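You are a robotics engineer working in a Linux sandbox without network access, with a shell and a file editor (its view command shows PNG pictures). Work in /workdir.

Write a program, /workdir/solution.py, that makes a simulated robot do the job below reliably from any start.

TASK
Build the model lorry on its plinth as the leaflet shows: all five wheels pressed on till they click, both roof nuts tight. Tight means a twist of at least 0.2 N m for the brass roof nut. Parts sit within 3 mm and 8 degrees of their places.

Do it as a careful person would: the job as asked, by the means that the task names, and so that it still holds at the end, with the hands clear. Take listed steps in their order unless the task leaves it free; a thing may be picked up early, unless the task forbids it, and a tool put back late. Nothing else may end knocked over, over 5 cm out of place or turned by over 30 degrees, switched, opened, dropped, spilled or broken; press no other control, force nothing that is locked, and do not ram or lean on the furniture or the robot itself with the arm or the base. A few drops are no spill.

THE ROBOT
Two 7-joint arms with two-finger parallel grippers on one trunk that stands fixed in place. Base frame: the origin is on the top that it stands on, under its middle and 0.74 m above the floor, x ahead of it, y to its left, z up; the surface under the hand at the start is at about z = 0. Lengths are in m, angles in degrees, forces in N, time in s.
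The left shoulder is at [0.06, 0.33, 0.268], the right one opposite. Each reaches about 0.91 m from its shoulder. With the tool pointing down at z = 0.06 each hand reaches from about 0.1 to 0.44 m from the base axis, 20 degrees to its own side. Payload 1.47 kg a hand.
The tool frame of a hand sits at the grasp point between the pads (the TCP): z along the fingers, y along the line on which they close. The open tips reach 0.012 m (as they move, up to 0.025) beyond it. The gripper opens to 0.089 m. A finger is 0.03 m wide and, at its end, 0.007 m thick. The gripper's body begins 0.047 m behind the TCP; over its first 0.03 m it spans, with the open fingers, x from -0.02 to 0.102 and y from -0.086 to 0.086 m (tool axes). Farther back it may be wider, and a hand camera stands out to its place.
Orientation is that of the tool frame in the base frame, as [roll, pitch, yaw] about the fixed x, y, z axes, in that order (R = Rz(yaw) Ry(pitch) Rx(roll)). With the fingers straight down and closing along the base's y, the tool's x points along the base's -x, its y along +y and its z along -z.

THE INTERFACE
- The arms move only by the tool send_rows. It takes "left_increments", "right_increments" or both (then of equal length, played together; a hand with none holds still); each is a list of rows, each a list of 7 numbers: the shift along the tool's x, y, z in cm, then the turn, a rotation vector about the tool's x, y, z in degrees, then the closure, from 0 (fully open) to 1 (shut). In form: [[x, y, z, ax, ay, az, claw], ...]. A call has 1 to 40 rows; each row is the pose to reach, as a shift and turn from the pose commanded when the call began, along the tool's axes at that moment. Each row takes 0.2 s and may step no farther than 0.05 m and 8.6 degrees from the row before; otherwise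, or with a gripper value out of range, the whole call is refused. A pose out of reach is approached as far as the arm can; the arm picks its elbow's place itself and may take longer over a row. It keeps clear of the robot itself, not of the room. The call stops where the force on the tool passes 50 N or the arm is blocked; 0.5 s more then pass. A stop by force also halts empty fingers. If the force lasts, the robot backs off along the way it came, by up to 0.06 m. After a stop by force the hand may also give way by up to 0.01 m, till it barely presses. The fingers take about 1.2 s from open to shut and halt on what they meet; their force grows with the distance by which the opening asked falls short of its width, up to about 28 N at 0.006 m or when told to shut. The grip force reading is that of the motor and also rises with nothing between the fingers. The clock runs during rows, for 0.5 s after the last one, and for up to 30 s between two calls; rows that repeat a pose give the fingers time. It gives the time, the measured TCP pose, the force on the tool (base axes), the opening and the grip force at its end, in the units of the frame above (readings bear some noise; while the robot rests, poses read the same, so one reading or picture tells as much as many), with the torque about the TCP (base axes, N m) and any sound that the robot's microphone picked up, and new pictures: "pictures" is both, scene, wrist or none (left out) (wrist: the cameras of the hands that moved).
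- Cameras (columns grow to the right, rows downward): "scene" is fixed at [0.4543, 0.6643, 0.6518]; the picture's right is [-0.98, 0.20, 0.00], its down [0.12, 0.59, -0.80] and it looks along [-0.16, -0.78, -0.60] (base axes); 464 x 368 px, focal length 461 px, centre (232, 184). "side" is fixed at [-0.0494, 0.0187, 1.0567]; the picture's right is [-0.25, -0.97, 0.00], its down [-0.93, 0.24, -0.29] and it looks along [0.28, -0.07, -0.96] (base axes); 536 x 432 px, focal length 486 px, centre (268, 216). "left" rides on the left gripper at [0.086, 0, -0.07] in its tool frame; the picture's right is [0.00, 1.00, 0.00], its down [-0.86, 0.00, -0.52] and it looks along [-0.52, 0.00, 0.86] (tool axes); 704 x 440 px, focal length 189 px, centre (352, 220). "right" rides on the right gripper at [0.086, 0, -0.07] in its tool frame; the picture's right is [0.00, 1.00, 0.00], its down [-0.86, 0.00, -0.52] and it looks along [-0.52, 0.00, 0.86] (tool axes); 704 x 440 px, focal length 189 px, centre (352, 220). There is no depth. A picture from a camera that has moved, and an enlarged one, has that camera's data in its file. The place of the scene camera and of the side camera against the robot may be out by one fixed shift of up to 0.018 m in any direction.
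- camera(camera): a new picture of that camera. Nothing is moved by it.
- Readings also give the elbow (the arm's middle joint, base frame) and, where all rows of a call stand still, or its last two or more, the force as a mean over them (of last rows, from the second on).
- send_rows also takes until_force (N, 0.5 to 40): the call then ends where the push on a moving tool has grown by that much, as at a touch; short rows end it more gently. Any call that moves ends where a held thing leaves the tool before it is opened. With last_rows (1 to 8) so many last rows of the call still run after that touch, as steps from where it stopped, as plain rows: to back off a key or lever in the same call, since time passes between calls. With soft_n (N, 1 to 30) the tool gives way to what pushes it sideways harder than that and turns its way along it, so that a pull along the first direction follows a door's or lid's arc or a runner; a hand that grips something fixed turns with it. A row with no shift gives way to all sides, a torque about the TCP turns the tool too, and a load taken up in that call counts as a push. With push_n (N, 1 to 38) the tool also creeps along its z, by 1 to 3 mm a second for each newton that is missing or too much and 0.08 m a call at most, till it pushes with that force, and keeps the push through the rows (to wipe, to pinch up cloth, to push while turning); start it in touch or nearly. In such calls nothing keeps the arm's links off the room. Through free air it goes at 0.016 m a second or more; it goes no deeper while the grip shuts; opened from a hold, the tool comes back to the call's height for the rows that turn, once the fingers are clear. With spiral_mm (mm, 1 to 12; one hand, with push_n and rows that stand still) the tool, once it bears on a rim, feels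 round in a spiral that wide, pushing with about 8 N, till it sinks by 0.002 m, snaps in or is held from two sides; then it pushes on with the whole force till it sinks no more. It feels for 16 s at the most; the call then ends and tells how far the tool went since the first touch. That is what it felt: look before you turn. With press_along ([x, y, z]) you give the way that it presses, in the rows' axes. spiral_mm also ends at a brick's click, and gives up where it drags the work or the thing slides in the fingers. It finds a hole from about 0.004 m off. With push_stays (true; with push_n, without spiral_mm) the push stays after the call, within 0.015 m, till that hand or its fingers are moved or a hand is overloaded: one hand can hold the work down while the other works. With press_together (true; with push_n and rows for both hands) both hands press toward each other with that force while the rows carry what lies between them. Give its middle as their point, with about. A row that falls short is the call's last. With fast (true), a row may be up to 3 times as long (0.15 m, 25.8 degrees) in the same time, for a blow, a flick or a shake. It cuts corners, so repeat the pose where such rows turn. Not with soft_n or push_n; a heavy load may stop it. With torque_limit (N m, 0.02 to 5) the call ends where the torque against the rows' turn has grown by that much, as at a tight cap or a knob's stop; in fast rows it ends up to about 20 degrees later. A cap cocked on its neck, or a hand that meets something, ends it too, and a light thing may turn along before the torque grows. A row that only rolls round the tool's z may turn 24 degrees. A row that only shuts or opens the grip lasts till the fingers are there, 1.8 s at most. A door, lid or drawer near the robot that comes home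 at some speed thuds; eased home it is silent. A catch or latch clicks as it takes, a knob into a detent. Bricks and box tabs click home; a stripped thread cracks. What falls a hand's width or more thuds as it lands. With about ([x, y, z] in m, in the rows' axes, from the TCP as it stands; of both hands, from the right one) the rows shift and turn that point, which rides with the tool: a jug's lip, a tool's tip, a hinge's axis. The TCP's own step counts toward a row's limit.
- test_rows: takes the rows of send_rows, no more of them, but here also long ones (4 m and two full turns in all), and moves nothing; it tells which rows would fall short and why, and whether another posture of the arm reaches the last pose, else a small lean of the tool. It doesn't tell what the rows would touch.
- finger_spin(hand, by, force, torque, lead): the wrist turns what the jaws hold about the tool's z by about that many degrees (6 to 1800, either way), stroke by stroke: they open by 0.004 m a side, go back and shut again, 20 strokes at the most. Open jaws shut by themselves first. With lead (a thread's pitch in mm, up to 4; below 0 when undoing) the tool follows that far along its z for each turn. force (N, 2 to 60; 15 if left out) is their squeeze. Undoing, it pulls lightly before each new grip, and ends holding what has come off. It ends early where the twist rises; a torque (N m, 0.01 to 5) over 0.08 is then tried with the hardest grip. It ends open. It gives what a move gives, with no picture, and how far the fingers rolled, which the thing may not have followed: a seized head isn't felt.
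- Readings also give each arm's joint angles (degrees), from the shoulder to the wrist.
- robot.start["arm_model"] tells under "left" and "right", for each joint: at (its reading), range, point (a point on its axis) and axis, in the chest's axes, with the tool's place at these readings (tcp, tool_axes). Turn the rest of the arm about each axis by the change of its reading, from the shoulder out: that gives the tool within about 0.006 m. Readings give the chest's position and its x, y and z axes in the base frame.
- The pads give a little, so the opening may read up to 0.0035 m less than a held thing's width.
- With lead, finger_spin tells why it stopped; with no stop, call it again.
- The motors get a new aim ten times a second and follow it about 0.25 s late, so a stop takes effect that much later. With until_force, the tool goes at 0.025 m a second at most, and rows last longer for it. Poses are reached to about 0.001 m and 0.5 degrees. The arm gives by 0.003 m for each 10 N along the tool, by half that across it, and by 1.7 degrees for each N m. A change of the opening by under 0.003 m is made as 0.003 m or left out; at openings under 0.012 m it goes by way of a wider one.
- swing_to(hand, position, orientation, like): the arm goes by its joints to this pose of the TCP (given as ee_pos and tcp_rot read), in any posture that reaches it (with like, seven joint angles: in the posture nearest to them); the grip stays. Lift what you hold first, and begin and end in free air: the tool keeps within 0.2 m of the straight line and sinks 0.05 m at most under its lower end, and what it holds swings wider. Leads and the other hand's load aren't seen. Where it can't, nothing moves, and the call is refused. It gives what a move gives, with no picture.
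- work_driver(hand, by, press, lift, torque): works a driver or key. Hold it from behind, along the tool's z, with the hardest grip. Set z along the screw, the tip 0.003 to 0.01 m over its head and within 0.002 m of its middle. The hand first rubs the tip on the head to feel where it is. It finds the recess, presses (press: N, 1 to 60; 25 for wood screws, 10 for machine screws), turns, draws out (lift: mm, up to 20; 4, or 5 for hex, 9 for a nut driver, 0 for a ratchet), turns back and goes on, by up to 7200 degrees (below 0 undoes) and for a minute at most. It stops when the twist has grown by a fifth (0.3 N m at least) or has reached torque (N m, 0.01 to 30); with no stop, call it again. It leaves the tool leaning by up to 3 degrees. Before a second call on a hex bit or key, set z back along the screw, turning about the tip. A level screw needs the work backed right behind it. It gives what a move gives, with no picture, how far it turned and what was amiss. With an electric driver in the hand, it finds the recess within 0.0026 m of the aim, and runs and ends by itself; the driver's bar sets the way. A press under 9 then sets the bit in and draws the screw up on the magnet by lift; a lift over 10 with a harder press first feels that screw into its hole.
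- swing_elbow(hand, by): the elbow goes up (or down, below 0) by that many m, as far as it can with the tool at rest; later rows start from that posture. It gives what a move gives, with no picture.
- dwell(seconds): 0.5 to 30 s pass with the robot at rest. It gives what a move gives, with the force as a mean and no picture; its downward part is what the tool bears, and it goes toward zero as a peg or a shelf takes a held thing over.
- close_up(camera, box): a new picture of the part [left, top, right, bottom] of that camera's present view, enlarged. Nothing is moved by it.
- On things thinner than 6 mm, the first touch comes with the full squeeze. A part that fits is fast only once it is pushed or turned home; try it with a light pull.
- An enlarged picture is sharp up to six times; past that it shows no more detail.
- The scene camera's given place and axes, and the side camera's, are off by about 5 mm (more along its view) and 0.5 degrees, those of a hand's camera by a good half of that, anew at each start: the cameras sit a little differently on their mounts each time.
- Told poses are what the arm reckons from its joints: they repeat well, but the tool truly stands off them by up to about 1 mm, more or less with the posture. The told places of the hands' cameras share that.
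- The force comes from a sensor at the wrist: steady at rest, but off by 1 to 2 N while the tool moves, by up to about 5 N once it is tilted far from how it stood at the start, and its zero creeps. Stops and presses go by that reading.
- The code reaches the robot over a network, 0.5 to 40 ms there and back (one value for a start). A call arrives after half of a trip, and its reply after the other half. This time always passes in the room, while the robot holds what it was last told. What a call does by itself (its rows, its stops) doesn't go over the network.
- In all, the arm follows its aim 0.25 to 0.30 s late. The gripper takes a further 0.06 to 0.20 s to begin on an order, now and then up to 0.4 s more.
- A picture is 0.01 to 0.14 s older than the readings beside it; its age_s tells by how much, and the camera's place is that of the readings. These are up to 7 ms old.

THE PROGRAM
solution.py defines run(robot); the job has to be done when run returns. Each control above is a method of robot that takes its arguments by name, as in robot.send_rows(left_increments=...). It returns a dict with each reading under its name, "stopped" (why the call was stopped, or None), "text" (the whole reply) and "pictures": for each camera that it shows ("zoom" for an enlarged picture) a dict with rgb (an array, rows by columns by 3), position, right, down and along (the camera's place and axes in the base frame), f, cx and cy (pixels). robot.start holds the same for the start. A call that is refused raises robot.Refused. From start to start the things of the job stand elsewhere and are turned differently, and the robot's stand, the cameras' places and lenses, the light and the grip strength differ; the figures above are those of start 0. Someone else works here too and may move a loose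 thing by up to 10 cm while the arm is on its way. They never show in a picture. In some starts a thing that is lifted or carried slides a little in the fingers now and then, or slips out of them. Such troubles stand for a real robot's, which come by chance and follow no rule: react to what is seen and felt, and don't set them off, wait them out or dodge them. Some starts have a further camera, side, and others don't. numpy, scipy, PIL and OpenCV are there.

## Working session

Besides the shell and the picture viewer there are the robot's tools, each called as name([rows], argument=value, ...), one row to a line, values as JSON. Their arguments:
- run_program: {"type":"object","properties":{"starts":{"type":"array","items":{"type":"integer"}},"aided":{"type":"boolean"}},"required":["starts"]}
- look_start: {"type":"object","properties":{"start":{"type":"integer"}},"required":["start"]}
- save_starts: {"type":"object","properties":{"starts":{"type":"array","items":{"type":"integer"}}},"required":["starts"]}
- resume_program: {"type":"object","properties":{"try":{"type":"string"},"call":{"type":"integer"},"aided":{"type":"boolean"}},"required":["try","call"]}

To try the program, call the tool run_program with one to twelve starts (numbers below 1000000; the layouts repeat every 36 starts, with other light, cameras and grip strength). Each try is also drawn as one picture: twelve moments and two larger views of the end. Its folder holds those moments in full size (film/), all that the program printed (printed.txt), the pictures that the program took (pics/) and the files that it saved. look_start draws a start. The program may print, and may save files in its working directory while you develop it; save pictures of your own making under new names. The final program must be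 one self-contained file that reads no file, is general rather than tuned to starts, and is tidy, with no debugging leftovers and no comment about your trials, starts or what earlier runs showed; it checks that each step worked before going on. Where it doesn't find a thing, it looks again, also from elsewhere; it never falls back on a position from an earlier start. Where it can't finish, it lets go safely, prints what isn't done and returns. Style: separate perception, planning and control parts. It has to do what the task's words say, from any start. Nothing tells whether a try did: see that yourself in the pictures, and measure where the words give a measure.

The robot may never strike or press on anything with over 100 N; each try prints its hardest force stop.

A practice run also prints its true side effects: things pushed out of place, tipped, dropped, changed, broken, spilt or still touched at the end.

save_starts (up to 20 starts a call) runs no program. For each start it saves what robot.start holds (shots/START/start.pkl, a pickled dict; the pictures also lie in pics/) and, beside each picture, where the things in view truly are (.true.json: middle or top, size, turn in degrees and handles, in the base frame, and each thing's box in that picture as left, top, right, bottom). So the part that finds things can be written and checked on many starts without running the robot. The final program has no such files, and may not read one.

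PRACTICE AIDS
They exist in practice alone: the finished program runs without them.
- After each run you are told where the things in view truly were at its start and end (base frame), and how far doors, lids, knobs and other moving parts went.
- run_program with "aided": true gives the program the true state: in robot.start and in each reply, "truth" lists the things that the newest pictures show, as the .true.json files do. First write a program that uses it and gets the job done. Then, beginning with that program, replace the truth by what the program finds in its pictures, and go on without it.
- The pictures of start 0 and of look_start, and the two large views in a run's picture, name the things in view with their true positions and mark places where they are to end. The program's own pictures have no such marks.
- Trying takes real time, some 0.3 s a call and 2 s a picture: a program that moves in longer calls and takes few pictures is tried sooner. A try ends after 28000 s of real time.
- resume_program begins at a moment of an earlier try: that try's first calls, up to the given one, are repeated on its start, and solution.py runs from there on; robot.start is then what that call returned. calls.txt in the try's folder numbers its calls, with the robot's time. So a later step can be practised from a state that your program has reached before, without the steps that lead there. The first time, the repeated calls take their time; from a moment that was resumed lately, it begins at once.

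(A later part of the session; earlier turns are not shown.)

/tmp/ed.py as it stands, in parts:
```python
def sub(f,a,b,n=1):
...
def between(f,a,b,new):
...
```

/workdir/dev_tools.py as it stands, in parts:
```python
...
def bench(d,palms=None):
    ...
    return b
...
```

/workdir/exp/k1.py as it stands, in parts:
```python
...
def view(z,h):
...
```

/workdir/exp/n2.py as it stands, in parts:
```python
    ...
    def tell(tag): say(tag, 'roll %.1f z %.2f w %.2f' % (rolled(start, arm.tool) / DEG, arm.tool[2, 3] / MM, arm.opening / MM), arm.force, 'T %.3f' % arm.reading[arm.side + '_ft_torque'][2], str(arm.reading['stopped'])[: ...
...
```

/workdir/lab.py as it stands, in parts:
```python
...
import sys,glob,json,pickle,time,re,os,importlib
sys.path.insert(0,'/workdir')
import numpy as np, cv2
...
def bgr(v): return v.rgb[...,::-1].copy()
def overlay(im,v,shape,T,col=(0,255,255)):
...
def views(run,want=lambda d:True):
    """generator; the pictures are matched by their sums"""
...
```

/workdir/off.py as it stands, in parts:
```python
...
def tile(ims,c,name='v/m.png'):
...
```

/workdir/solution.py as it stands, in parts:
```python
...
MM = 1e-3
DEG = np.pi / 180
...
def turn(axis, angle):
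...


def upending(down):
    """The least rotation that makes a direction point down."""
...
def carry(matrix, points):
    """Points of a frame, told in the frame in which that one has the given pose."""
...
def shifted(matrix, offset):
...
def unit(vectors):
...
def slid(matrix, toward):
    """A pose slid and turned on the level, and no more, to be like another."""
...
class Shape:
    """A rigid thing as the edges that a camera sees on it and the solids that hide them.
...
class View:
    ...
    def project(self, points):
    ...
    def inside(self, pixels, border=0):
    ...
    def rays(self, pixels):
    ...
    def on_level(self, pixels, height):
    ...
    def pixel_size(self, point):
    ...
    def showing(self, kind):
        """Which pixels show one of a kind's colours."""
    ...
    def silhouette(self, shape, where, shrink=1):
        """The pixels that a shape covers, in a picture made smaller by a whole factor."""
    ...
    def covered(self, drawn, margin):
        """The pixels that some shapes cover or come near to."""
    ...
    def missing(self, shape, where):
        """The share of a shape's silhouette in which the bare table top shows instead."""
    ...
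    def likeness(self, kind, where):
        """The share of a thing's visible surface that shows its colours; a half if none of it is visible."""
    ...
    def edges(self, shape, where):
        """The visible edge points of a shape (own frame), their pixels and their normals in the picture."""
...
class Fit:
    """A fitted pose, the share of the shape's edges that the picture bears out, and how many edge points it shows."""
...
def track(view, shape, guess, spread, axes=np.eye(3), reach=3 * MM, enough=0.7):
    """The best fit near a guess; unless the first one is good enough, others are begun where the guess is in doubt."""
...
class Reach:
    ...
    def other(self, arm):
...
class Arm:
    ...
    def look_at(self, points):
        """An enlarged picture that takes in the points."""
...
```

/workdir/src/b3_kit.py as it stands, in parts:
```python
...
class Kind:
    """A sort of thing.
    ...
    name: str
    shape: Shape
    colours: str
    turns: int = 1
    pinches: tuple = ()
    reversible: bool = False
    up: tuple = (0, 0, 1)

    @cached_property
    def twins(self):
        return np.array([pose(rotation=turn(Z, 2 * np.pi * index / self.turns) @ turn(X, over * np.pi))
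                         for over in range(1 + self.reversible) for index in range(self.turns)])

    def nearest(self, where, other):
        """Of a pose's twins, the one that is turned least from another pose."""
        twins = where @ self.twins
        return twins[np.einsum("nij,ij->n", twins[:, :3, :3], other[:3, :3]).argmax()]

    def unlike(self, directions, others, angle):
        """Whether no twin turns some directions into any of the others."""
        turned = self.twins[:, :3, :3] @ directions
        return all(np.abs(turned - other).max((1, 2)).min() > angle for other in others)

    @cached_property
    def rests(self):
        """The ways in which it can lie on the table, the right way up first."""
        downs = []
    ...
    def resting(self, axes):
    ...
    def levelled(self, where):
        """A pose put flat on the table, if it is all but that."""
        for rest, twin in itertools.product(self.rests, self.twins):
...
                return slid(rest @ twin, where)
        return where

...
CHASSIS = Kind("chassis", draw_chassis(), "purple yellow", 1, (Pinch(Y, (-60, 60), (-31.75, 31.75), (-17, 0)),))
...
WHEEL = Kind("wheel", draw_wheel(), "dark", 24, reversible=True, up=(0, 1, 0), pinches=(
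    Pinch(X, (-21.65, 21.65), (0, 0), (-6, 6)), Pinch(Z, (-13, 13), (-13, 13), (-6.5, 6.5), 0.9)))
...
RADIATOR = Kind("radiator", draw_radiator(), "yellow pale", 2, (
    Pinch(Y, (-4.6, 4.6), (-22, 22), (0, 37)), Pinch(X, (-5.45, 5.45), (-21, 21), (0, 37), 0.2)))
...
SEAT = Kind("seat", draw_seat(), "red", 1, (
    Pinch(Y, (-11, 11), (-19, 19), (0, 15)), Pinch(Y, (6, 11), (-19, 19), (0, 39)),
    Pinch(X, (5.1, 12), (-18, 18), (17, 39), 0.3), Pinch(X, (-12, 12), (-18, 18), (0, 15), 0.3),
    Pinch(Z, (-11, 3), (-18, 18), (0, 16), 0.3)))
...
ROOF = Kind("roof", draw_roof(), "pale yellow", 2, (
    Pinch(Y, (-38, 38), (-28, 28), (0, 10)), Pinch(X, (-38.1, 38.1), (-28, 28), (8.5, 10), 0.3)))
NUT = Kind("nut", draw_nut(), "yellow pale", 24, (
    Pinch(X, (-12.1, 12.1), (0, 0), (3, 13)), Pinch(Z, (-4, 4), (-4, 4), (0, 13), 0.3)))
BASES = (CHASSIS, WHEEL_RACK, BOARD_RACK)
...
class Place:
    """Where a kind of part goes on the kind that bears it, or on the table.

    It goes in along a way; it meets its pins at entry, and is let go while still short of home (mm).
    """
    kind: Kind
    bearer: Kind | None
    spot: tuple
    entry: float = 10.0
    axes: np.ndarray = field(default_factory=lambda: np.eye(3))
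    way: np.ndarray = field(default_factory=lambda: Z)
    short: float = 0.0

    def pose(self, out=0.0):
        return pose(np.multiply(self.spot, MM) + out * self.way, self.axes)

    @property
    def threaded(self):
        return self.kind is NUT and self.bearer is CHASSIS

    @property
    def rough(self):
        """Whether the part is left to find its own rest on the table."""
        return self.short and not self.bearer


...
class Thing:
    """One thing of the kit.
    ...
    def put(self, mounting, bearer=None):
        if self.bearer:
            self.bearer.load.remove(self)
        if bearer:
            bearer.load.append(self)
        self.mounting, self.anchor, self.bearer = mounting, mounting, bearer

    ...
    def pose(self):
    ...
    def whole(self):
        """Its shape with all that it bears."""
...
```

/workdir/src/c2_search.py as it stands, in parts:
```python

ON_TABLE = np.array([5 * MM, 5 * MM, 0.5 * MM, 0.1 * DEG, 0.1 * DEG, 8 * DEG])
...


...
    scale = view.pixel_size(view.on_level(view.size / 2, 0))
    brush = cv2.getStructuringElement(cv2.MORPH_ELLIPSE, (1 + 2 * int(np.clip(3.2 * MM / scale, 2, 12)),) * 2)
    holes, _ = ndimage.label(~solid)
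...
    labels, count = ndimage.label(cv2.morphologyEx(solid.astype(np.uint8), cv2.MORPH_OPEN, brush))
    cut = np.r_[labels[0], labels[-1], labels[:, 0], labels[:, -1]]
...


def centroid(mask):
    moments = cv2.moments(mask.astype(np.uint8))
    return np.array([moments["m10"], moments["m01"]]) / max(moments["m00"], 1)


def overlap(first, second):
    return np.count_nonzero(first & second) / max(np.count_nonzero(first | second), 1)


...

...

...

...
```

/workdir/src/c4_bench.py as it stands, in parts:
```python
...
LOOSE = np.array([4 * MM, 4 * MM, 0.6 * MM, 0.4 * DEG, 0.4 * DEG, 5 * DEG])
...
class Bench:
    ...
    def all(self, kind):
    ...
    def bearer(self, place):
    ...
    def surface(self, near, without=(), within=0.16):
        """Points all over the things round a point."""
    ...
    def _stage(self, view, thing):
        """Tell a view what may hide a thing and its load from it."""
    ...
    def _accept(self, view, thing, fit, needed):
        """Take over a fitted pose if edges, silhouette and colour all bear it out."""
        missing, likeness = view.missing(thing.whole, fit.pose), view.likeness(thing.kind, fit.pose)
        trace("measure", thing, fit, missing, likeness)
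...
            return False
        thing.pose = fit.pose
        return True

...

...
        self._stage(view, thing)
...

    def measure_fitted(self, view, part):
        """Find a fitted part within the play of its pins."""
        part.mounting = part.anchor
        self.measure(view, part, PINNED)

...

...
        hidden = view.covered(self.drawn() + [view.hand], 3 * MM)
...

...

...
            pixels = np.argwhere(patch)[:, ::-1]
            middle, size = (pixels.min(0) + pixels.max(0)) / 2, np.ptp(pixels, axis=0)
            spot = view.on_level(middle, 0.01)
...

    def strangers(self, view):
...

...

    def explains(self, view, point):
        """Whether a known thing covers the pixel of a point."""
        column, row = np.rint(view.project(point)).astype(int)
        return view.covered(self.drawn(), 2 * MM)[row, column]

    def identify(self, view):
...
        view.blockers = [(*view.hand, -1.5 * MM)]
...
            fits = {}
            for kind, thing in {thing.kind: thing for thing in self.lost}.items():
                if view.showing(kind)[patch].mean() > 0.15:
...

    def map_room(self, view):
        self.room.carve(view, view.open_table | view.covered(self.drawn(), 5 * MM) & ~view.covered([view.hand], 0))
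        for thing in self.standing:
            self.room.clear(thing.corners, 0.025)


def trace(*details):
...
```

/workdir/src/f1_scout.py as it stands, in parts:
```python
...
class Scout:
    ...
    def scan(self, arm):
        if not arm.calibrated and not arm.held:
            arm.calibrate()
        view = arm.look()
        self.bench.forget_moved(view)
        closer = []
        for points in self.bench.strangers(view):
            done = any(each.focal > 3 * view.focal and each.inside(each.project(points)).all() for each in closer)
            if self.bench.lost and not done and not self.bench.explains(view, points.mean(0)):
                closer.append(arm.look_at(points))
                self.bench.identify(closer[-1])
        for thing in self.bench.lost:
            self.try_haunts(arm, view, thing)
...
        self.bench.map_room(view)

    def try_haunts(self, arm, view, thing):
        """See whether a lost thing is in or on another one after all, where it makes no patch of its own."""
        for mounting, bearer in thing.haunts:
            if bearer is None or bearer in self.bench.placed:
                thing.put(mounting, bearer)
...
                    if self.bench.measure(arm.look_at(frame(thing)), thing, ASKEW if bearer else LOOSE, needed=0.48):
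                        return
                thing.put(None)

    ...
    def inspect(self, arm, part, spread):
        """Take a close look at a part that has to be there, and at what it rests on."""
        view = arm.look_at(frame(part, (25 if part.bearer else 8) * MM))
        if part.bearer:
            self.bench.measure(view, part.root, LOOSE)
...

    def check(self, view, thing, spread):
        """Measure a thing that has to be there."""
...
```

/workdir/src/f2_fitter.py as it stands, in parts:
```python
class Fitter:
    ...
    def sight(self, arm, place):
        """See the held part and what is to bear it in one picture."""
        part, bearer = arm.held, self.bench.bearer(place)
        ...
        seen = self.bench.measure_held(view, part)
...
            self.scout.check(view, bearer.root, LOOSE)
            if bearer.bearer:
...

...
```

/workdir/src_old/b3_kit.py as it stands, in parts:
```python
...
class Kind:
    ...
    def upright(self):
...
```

```bash
cd /workdir && export OMP_NUM_THREADS=1 && cat > /tmp/e7.py <<'EOF'
import sys; sys.path.insert(0,'/workdir')
from ed import sub, between
open('/workdir/src/c2_search.py','w').write('''

ON_TABLE = np.array([5 * MM, 5 * MM, 0.5 * MM, 0.1 * DEG, 0.1 * DEG, 8 * DEG])
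ON_THINGS = np.array([4 * MM, 4 * MM, 2 * MM, 10 * DEG, 10 * DEG, 10 * DEG])


def find_patches(view, solid):
    """The whole patches that some pixels of a view make up, less thin cords."""
    scale = view.pixel_size(view.on_level(view.size / 2, 0))
    brush = cv2.getStructuringElement(cv2.MORPH_ELLIPSE, (1 + 2 * int(np.clip(3.2 * MM / scale, 2, 12)),) * 2)
    holes, _ = ndimage.label(~solid)
    solid = solid | (np.bincount(holes.ravel()) * scale**2 < (9 * MM) ** 2)[holes]
    labels, count = ndimage.label(cv2.morphologyEx(solid.astype(np.uint8), cv2.MORPH_OPEN, brush))
    cut = np.r_[labels[0], labels[-1], labels[:, 0], labels[:, -1]]
    patches = [ndimage.binary_fill_holes(labels == label) for label in range(1, count + 1) if label not in cut]
    return [patch for patch in patches if patch.sum() * view.pixel_size(view.on_level(centroid(patch), 0)) ** 2 > (11 * MM) ** 2]


def centroid(mask):
    moments = cv2.moments(mask.astype(np.uint8))
    return np.array([moments["m10"], moments["m01"]]) / max(moments["m00"], 1)


def overlap(first, second):
    return np.count_nonzero(first & second) / max(np.count_nonzero(first | second), 1)


class Ground:
    """The table with some things on it, as the heights on which a part that an eye sees may have come to lie."""

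    CELL = 4 * MM

    def __init__(self, points, eye):
        self.eye = eye
        self.corner = points[:, :2].min(0, initial=1) - 3 * self.CELL
        cells = np.rint((points[:, :2] - self.corner) / self.CELL).astype(int)
        heights = np.zeros(cells.max(0, initial=0) + 4)
        np.maximum.at(heights, tuple(cells.T), points[:, 2])
        self.heights = ndimage.grey_erosion(ndimage.grey_closing(heights, 2), 3)

    def lodge(self, shape, where):
        """A pose slid along the line of sight, up from the table, till nothing of the shape is in the ground."""
        points = carry(where, shape.surface[::1 + len(shape.surface) // 150])
        sight = self.eye - carry(where, shape.middle)
        slides = (np.arange(70)[:, None] * 1.5 * MM - carry(where, shape.corners)[:, 2].min()) * sight / sight[2]
        x, y, z = np.moveaxis(points + slides[:, None], -1, 0)
        under = ndimage.map_coordinates(self.heights, (np.array([x, y]) - self.corner[:, None, None]) / self.CELL, order=0)
        return shifted(where, slides[(z > under - MM).all(1).argmax()])


def match_outline(view, patch, hidden, shape, rest, yaws, ground=None, shrink=3):
    """The places and turns at which a shape, resting in a given way, covers a patch best, each with how well."""
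    small, seen = patch[::shrink, ::shrink], ~hidden[::shrink, ::shrink]
    middle, aim = carry(rest, shape.middle), centroid(patch)
    poses, scores = [], []
    for yaw in np.linspace(0, 2 * np.pi, yaws, endpoint=False):
        where = pose(view.on_level(aim, middle[2]), turn(Z, yaw)) @ pose(-middle) @ rest
        where = ground.lodge(shape, where) if ground else where
        drawn, level = view.silhouette(shape, where, shrink) & seen, carry(where, shape.middle)[2]
        if not (ground or 0.3 < drawn.sum() / max(small.sum(), 1) < 3):
            return []
        poses.append(shifted(where, (1.4 if ground else 1) * np.subtract(*view.on_level([aim, centroid(drawn) * shrink], level))))
        scores.append(overlap(view.silhouette(shape, poses[-1], shrink) & seen, small))
    scores = np.array(scores)
    peaks = (scores >= ndimage.maximum_filter1d(scores, max(yaws // 8, 3), mode="wrap")) & (scores > 0.55)
    return [Fit(poses[index], scores[index]) for index in np.argsort(-scores) if peaks[index]][:4]


def recognise(view, patch, hidden, shape, rests):
    """The pose on the table at which a shape explains a patch best, scored by its edges and by its silhouette."""
    def judge(guess, enough):
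        fit = track(view, shape, guess, ON_TABLE, reach=max(4 * MM, 0.06 * shape.radius), enough=enough)
        fit.pose = slid(guess, fit.pose)
        drawn = view.silhouette(shape, fit.pose)
        shown = drawn.any() and np.mean(hidden[drawn]) < 0.25
        return Fit(fit.pose, shown * fit.support * overlap(drawn & ~hidden, patch) ** 2)

    yaws = int(np.clip(shape.radius / MM, 24, 90))
    fits = [judge(guess.pose, 0) for rest in rests for guess in match_outline(view, patch, hidden, shape, rest, yaws)]
    fits += [judge(fit.pose, 0.7) for fit in fits if fit.support > 0.25 and shape.radius > 0.06]
    return max(fits, key=lambda fit: fit.support, default=Fit(np.eye(4), 0.0))


def recognise_askew(view, patch, hidden, kind, ground):
    """The same for a part in any attitude, lying on or against other things."""
    def judge(guess, enough):
        fit = track(view, kind.shape, ground.lodge(kind.shape, guess), ON_THINGS, reach=4 * MM, enough=enough)
        where = ground.lodge(kind.shape, fit.pose)
        cover = overlap(view.silhouette(kind.shape, where) & ~hidden, patch)
        sound = view.missing(kind.shape, where) < 0.06 and view.likeness(kind, where) > 0.3
        return Fit(where, sound * fit.support * min(fit.count / 80, 1) * min(cover / 0.8, 1))

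    def best(fits, count):
        return sorted(fits, key=lambda fit: -fit.support)[:count]

    guesses = [guess for rest in kind.attitudes for guess in match_outline(view, patch, hidden, kind.shape, rest, 20, ground)]
    fits = best([judge(guess.pose, 0) for guess in best(guesses, 40)], 4)
    return best([Fit(np.eye(4), 0.0), *fits, *(judge(fit.pose, 0.75) for fit in fits if fit.support > 0.25)], 1)[0]
''')
sub('b3_kit.py','''    @cached_property
    def tips(self):''','''    @cached_property
    def attitudes(self):
        """Its rests, and ways of being tilted that are spread evenly between them."""
        downs = [-rest[2, :3, None] for rest in self.rests]
        for down in unit(np.array([each for each in itertools.product(range(-4, 5), repeat=3) if any(each)])):
            if self.unlike(down[:, None], downs, 17 * DEG):
                downs.append(down[:, None])
        return [self.resting(upending(down.ravel())) for down in downs]

    @cached_property
    def tips(self):''')
sub('b3_kit.py','''            if np.linalg.norm((rest @ twin)[2, :3] - where[2, :3]) < 3 * DEG:
''','''            off = (rest @ twin)[2] - where[2]
            if np.linalg.norm(off[:3]) < 3 * DEG and abs(off[3]) < 5 * MM:
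''')
between('c4_bench.py','''    def strangers(self, view):''','''    def map_room(''','''    def _foreign(self, view):
        """The patches of a view that neither the table nor known things account for, each with what may hide more of it."""
        hidden = view.covered(self.drawn() + [view.hand], 3 * MM)
        return [(patch, hidden) for patch in find_patches(view, ~view.bare & ~hidden)]

    def _tinged(self, view, kind):
        """The same for patches of a kind's colours, also before things of other colours, that border on what is known."""
        alike = [thing for thing in self.placed if set(thing.kind.colours.split()) & set(kind.colours.split())]
        hidden = view.covered([(thing.kind.shape, thing.pose) for thing in alike] + [view.hand], 2 * MM)
        known = ndimage.binary_dilation(view.open_table | view.covered(self.drawn(), 0), iterations=4)
        return [(patch, hidden) for patch in find_patches(view, view.showing(kind) & ~hidden) if (patch & known).any()]

    def _framed(self, view, patches, largest):
        """For those patches of a wide view that are not too large or too far off, points that frame them."""
        for patch, _ in patches:
            pixels = np.argwhere(patch)[:, ::-1]
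            middle, size = (pixels.min(0) + pixels.max(0)) / 2, np.ptp(pixels, axis=0)
            spot = view.on_level(middle, 0.01)
            if size.max() * view.pixel_size(spot) < largest and unit(spot - view.camera[:3, 3])[2] < -0.55:
                yield view.camera[:3, 3] + view.rays(middle + np.outer([-1, 1], 0.62 * size + 5))

    def strangers(self, view):
        """Frames round what may be things not yet known."""
        return list(self._framed(view, self._foreign(view), 0.45))

    def signs(self, view, kind):
        """Frames round what may be a fallen part of a kind."""
        return list(self._framed(view, self._tinged(view, kind) + self._foreign(view), 2.8 * kind.shape.radius))

    def explains(self, view, point):
        """Whether a known thing covers the pixel of a point."""
        column, row = np.rint(view.project(point)).astype(int)
        return view.covered(self.drawn(), 2 * MM)[row, column]

    def identify(self, view):
        """Give a pose to each lost thing that a close view clearly shows. One lost since the start is upright."""
        view.blockers = [(*view.hand, -1.5 * MM)]
        for patch, hidden in self._foreign(view):
            fits = {}
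            for kind, thing in {thing.kind: thing for thing in self.lost}.items():
                if view.showing(kind)[patch].mean() > 0.15:
                    rests = kind.rests if thing in self.fallen else kind.rests[:1]
                    fits[thing] = recognise(view, patch, hidden, thing.whole, rests)
            trace("identify", fits)
            *_, second, first = sorted([0.3, 0, *(fit.support for fit in fits.values())])
            if first > 0.3 and (first > 0.55 or second <= max(0.3, 0.6 * first)):
                best = max(fits, key=lambda thing: fits[thing].support)
                best.put(fits[best].pose)

    def rummage(self, view, part):
        """Give a pose to a fallen part if a close view shows it, on or against whatever it may be."""
        view.blockers = [(*view.hand, -1.5 * MM)] + [(shape, where, 2 * MM) for shape, where in self.drawn()]
        ground = Ground(self.surface(view.on_level(view.size / 2, 0.02), within=0.25), view.camera[:3, 3])
        for patch, hidden in self._tinged(view, part.kind) + self._foreign(view):
            area = patch.sum() * view.pixel_size(view.on_level(centroid(patch), 0.02)) ** 2
            if 0.2 < area / part.kind.shape.radius**2 < 4.5 and view.showing(part.kind)[patch].mean() > 0.25:
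                fit = recognise_askew(view, patch, hidden, part.kind, ground)
                trace("identify", {part: fit})
                if fit.support > 0.45:
                    return part.put(fit.pose)

''')
sub('c4_bench.py','''    @property
    def placed(self):''','''    @property
    def fallen(self):
        """The lost parts that may lie any way up."""
        return [thing for thing in self.lost if thing.last_seen is not None and thing.kind not in BASES]

    @property
    def placed(self):''')
sub('c4_bench.py','''        if fit.support < needed or missing > 0.002 / thing.whole.radius + 0.02 or likeness < 0.15 and not thing.load:
''','''        mirrored = 0.3 if thing.kind is CHASSIS and fit.support > 0.5 else 0.02
        if fit.support < needed or missing > 0.002 / thing.whole.radius + mirrored or likeness < 0.15 and not thing.load:
''')
sub('c4_bench.py','''    def measure_fitted(self''','''    def shows(self, view, thing):
        """Whether a view shows enough of a thing, if that is where it is taken to be, to tell."""
        self._stage(view, thing)
        return len(view.edges(thing.whole, thing.pose)[0]) > 50

    def measure_fitted(self''')
sub('f2_fitter.py','''        if bearer:
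            self.scout.check(view''','''        if bearer and self.bench.shows(view, bearer.root):
            self.scout.check(view''')
sub('f1_scout.py','''        for thing in self.bench.lost:
            self.try_haunts(arm, view, thing)
''','''        for thing in self.bench.lost:
            self.try_haunts(arm, view, thing)
        for part in self.bench.fallen:
            for points in self.bench.signs(view, part.kind):
                if part.mounting is None:
                    self.bench.rummage(arm.look_at(np.vstack([points, points.mean(0) + 2 * (points - points.mean(0))])), part)
''')
sub('f1_scout.py','''                thing.put(mounting, bearer)
                if view.inside(view.project(thing.middle), 60):
''','''                thing.put(mounting, bearer)
                vacant = all(np.linalg.norm(other.middle - thing.middle) > 5 * MM for other in self.bench.all(thing.kind)
                             if other in self.bench.placed and other is not thing)
                if vacant and view.inside(view.project(thing.middle), 60):
''')
sub('f1_scout.py','''        self.check(view, part, spread if part.bearer else LOOSE)
''','''        flat = not part.bearer and part.kind.levelled(part.pose) is not part.pose
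        self.check(view, part, LOOSE if flat else spread)
''')
EOF
python /tmp/e7.py && ./mk.sh && cat > exp/rum.py <<'EOF'
"""rum.py run kind first last [x y z]: replay the rummaging on the close views of a run"""
from lab import *
import solution as S, dev_tools as D
run,name,a,b=sys.argv[1],sys.argv[2],int(sys.argv[3]),int(sys.argv[4]); ims=[]
def tr(tag,*x):
    if tag=='identify':
        for t,f in x[0].items(): print('    %.2f'%f.support,(carry(f.pose,t.kind.shape.middle)/MM).round(),f.pose[2,:3].round(2),end='')
S.trace=tr
for v in views(run,lambda d:a<=d['call']<=b):
    B=D.bench(v.d['state'],[Thing(Kind('hand',Shape(),'dark')) for _ in range(2)])
    parts=[t for t in B.lost if t.kind.name.startswith(name)]
    if not parts: continue
    p=parts[0]; p.last_seen=np.eye(4); t0=time.time(); print(v.d['call'],'f%.0f'%v.focal,end=' ')
    if v.focal<200: print('signs',[ (v.on_level(v.project(f.mean(0)),.01)[:2]/MM).round().tolist() for f in B.signs(v,p.kind)],end='')
    else:
        B.rummage(v,p)
        if p.mounting is not None: ims.append(overlay(bgr(v),v,p.kind.shape,p.pose))
    print(' %.1fs'%(time.time()-t0))
if ims: tile(ims[:6],2)
EOF
python - <<'EOF'
from solution import *
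print([(k.name,len(k.attitudes)) for k in (WHEEL,NUT,RADIATOR,SEAT,ROOF)])
EOF
timeout 500 python -m exp.rum 035_start5 wheel 148 235
```

```text
[('wheel', 4), ('nut', 7), ('radiator', 36), ('seat', 68), ('roof', 31)]
150 f189 signs [[324.0, -228.0]] 0.5s
151 f1123     0.00 [0. 0. 0.] [0. 0. 1.]    0.84 [ 325. -234.   15.] [ 0.13 -0.45  0.89] 1.4s
155 f189 signs [[386.0, 170.0], [385.0, 122.0], [362.0, -487.0], [289.0, -485.0], [-53.0, -564.0], [386.0, 170.0], [387.0, 122.0], [280.0, 300.0], [253.0, 307.0], [322.0, -228.0]] 0.3s
156 f1127     0.00 [0. 0. 0.] [0. 0. 1.]    0.00 [0. 0. 0.] [0. 0. 1.]    0.00 [0. 0. 0.] [0. 0. 1.]    0.00 [0. 0. 0.] [0. 0. 1.] 0.6s
157 f1137  0.1s
158 f530     0.00 [0. 0. 0.] [0. 0. 1.]    0.00 [0. 0. 0.] [0. 0. 1.]    0.00 [0. 0. 0.] [0. 0. 1.] 0.4s
159 f1123  0.1s
160 f1123     0.00 [0. 0. 0.] [0. 0. 1.]    0.82 [ 325. -234.   15.] [-0.12  0.45  0.89] 1.7s
161 f1137  0.1s
165 f189 signs [[334.0, -247.0], [385.0, 123.0], [389.0, 171.0], [323.0, -226.0]] 0.6s
166 f1123     0.00 [0. 0. 0.] [0. 0. 1.]    0.76 [ 325. -233.   15.] [ 0.47 -0.01  0.88] 2.6s
167 f1137     0.00 [0. 0. 0.] [0. 0. 1.]    0.00 [0. 0. 0.] [0. 0. 1.]    0.00 [0. 0. 0.] [0. 0. 1.]    0.00 [0. 0. 0.] [0. 0. 1.] 0.7s
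168 f1137     0.00 [0. 0. 0.] [0. 0. 1.]    0.00 [0. 0. 0.] [0. 0. 1.]    0.00 [0. 0. 0.] [0. 0. 1.]    0.00 [0. 0. 0.] [0. 0. 1.] 0.4s
171 f189 signs [[244.0, -470.0], [563.0, -301.0], [562.0, -276.0], [559.0, -240.0], [340.0, -239.0], [321.0, -229.0]] 0.3s
172 f1123     0.00 [0. 0. 0.] [0. 0. 1.]    0.77 [ 324. -233.   15.] [ 0.46 -0.01  0.89] 1.9s
173 f1137  0.1s
176 f189 signs [[390.0, 170.0], [554.0, -406.0], [553.0, -464.0], [551.0, -514.0], [550.0, -589.0], [265.0, -472.0], [382.0, 405.0], [385.0, 358.0], [384.0, 310.0], [389.0, 171.0], [388.0, 124.0], [328.0, -223.0]] 0.6s
177 f1137  0.1s
178 f1137  0.1s
179 f696     0.00 [0. 0. 0.] [0. 0. 1.]    0.00 [0. 0. 0.] [0. 0. 1.]    0.00 [0. 0. 0.] [0. 0. 1.]    0.00 [0. 0. 0.] [0. 0. 1.]    0.00 [0. 0. 0.] [0. 0. 1.] 0.6s
180 f826     0.00 [0. 0. 0.] [0. 0. 1.]    0.00 [0. 0. 0.] [0. 0. 1.] 0.4s
181 f1123     0.00 [0. 0. 0.] [0. 0. 1.]    0.79 [ 324. -234.   15.] [ 0.44 -0.13  0.89] 1.7s
185 f189 signs [[564.0, -299.0], [285.0, -504.0], [323.0, -227.0]] 0.2s
186 f1123     0.00 [0. 0. 0.] [0. 0. 1.]    0.82 [ 325. -234.   15.] [-0.01 -0.46  0.89] 1.2s
190 f189 signs [[-55.0, -644.0]] 0.1s
193 f189 signs [] 0.4s
197 f189 signs [] 0.2s
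201 f189 signs [[276.0, -340.0]] 0.3s
205 f189 signs [[549.0, -584.0], [551.0, -511.0], [562.0, -275.0]] 0.5s
209 f189 signs [[341.0, -233.0], [319.0, -398.0], [243.0, -395.0], [551.0, -575.0], [325.0, -227.0]] 0.4s
210 f1137     0.00 [0. 0. 0.] [0. 0. 1.]    0.00 [0. 0. 0.] [0. 0. 1.]    0.69 [ 324. -233.   15.] [ 0.46 -0.01  0.89] 1.9s
215 f189 signs [[426.0, -549.0], [246.0, 319.0], [325.0, -228.0]] 0.2s
216 f1137  0.1s
217 f1123     0.79 [ 323. -233.   15.] [-0.29 -0.36  0.89] 1.1s
221 f189 signs [[384.0, 312.0], [382.0, 359.0], [388.0, 411.0]] 0.4s
222 f1127     0.00 [0. 0. 0.] [0. 0. 1.]    0.00 [0. 0. 0.] [0. 0. 1.] 0.4s
223 f1123     0.00 [0. 0. 0.] [0. 0. 1.]    0.00 [0. 0. 0.] [0. 0. 1.] 0.4s
224 f1137     0.00 [0. 0. 0.] [0. 0. 1.]    0.00 [0. 0. 0.] [0. 0. 1.] 0.4s
227 f189 signs [[387.0, -486.0], [460.0, -494.0], [329.0, -223.0], [389.0, 313.0], [388.0, 361.0], [390.0, 410.0]] 0.6s
228 f930  0.1s
229 f1123     0.00 [0. 0. 0.] [0. 0. 1.]    0.72 [ 327. -233.   15.] [0.44 0.11 0.89] 2.2s
230 f1047     0.00 [0. 0. 0.] [0. 0. 1.] 0.2s
231 f1123     0.00 [0. 0. 0.] [0. 0. 1.]    0.00 [0. 0. 0.] [0. 0. 1.] 0.3s
235 f189 signs [[395.0, 172.0], [393.0, 124.0], [395.0, 172.0], [391.0, 125.0], [380.0, 32.0]] 0.5s
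```

```bash
cd /workdir && wc -l src/*.py solution.py && ls runs | tail -20 && cat mk.sh
```

```text
   300 src/a_geometry.py
   139 src/b1_shapes.py
    56 src/b2_robot.py
   289 src/b3_kit.py
   243 src/c1_edges.py
    98 src/c2_search.py
    63 src/c3_room.py
   224 src/c4_bench.py
   103 src/d1_kinematics.py
   205 src/d2_reach.py
   367 src/d3_planner.py
   223 src/e1_arm.py
   119 src/f1_scout.py
   253 src/f2_fitter.py
   137 src/f3_builder.py
  2819 solution.py
  5638 total
031_start17
032_start17
033_start12
033_start15
033_start2
033_start23
033_start24
033_start9
034_start11
034_start13
034_start20
034_start22
034_start5
034_start6
035_start10
035_start11
035_start13
035_start22
035_start5
035_start6
#!/bin/bash
# build: src/*.py in order; with an argument, that experiment file is appended (it may redefine run)
cd /workdir; (cat src/*.py; [ -n "$1" ] && cat exp/dev.py $@) > solution.py; python -c "import solution"
```

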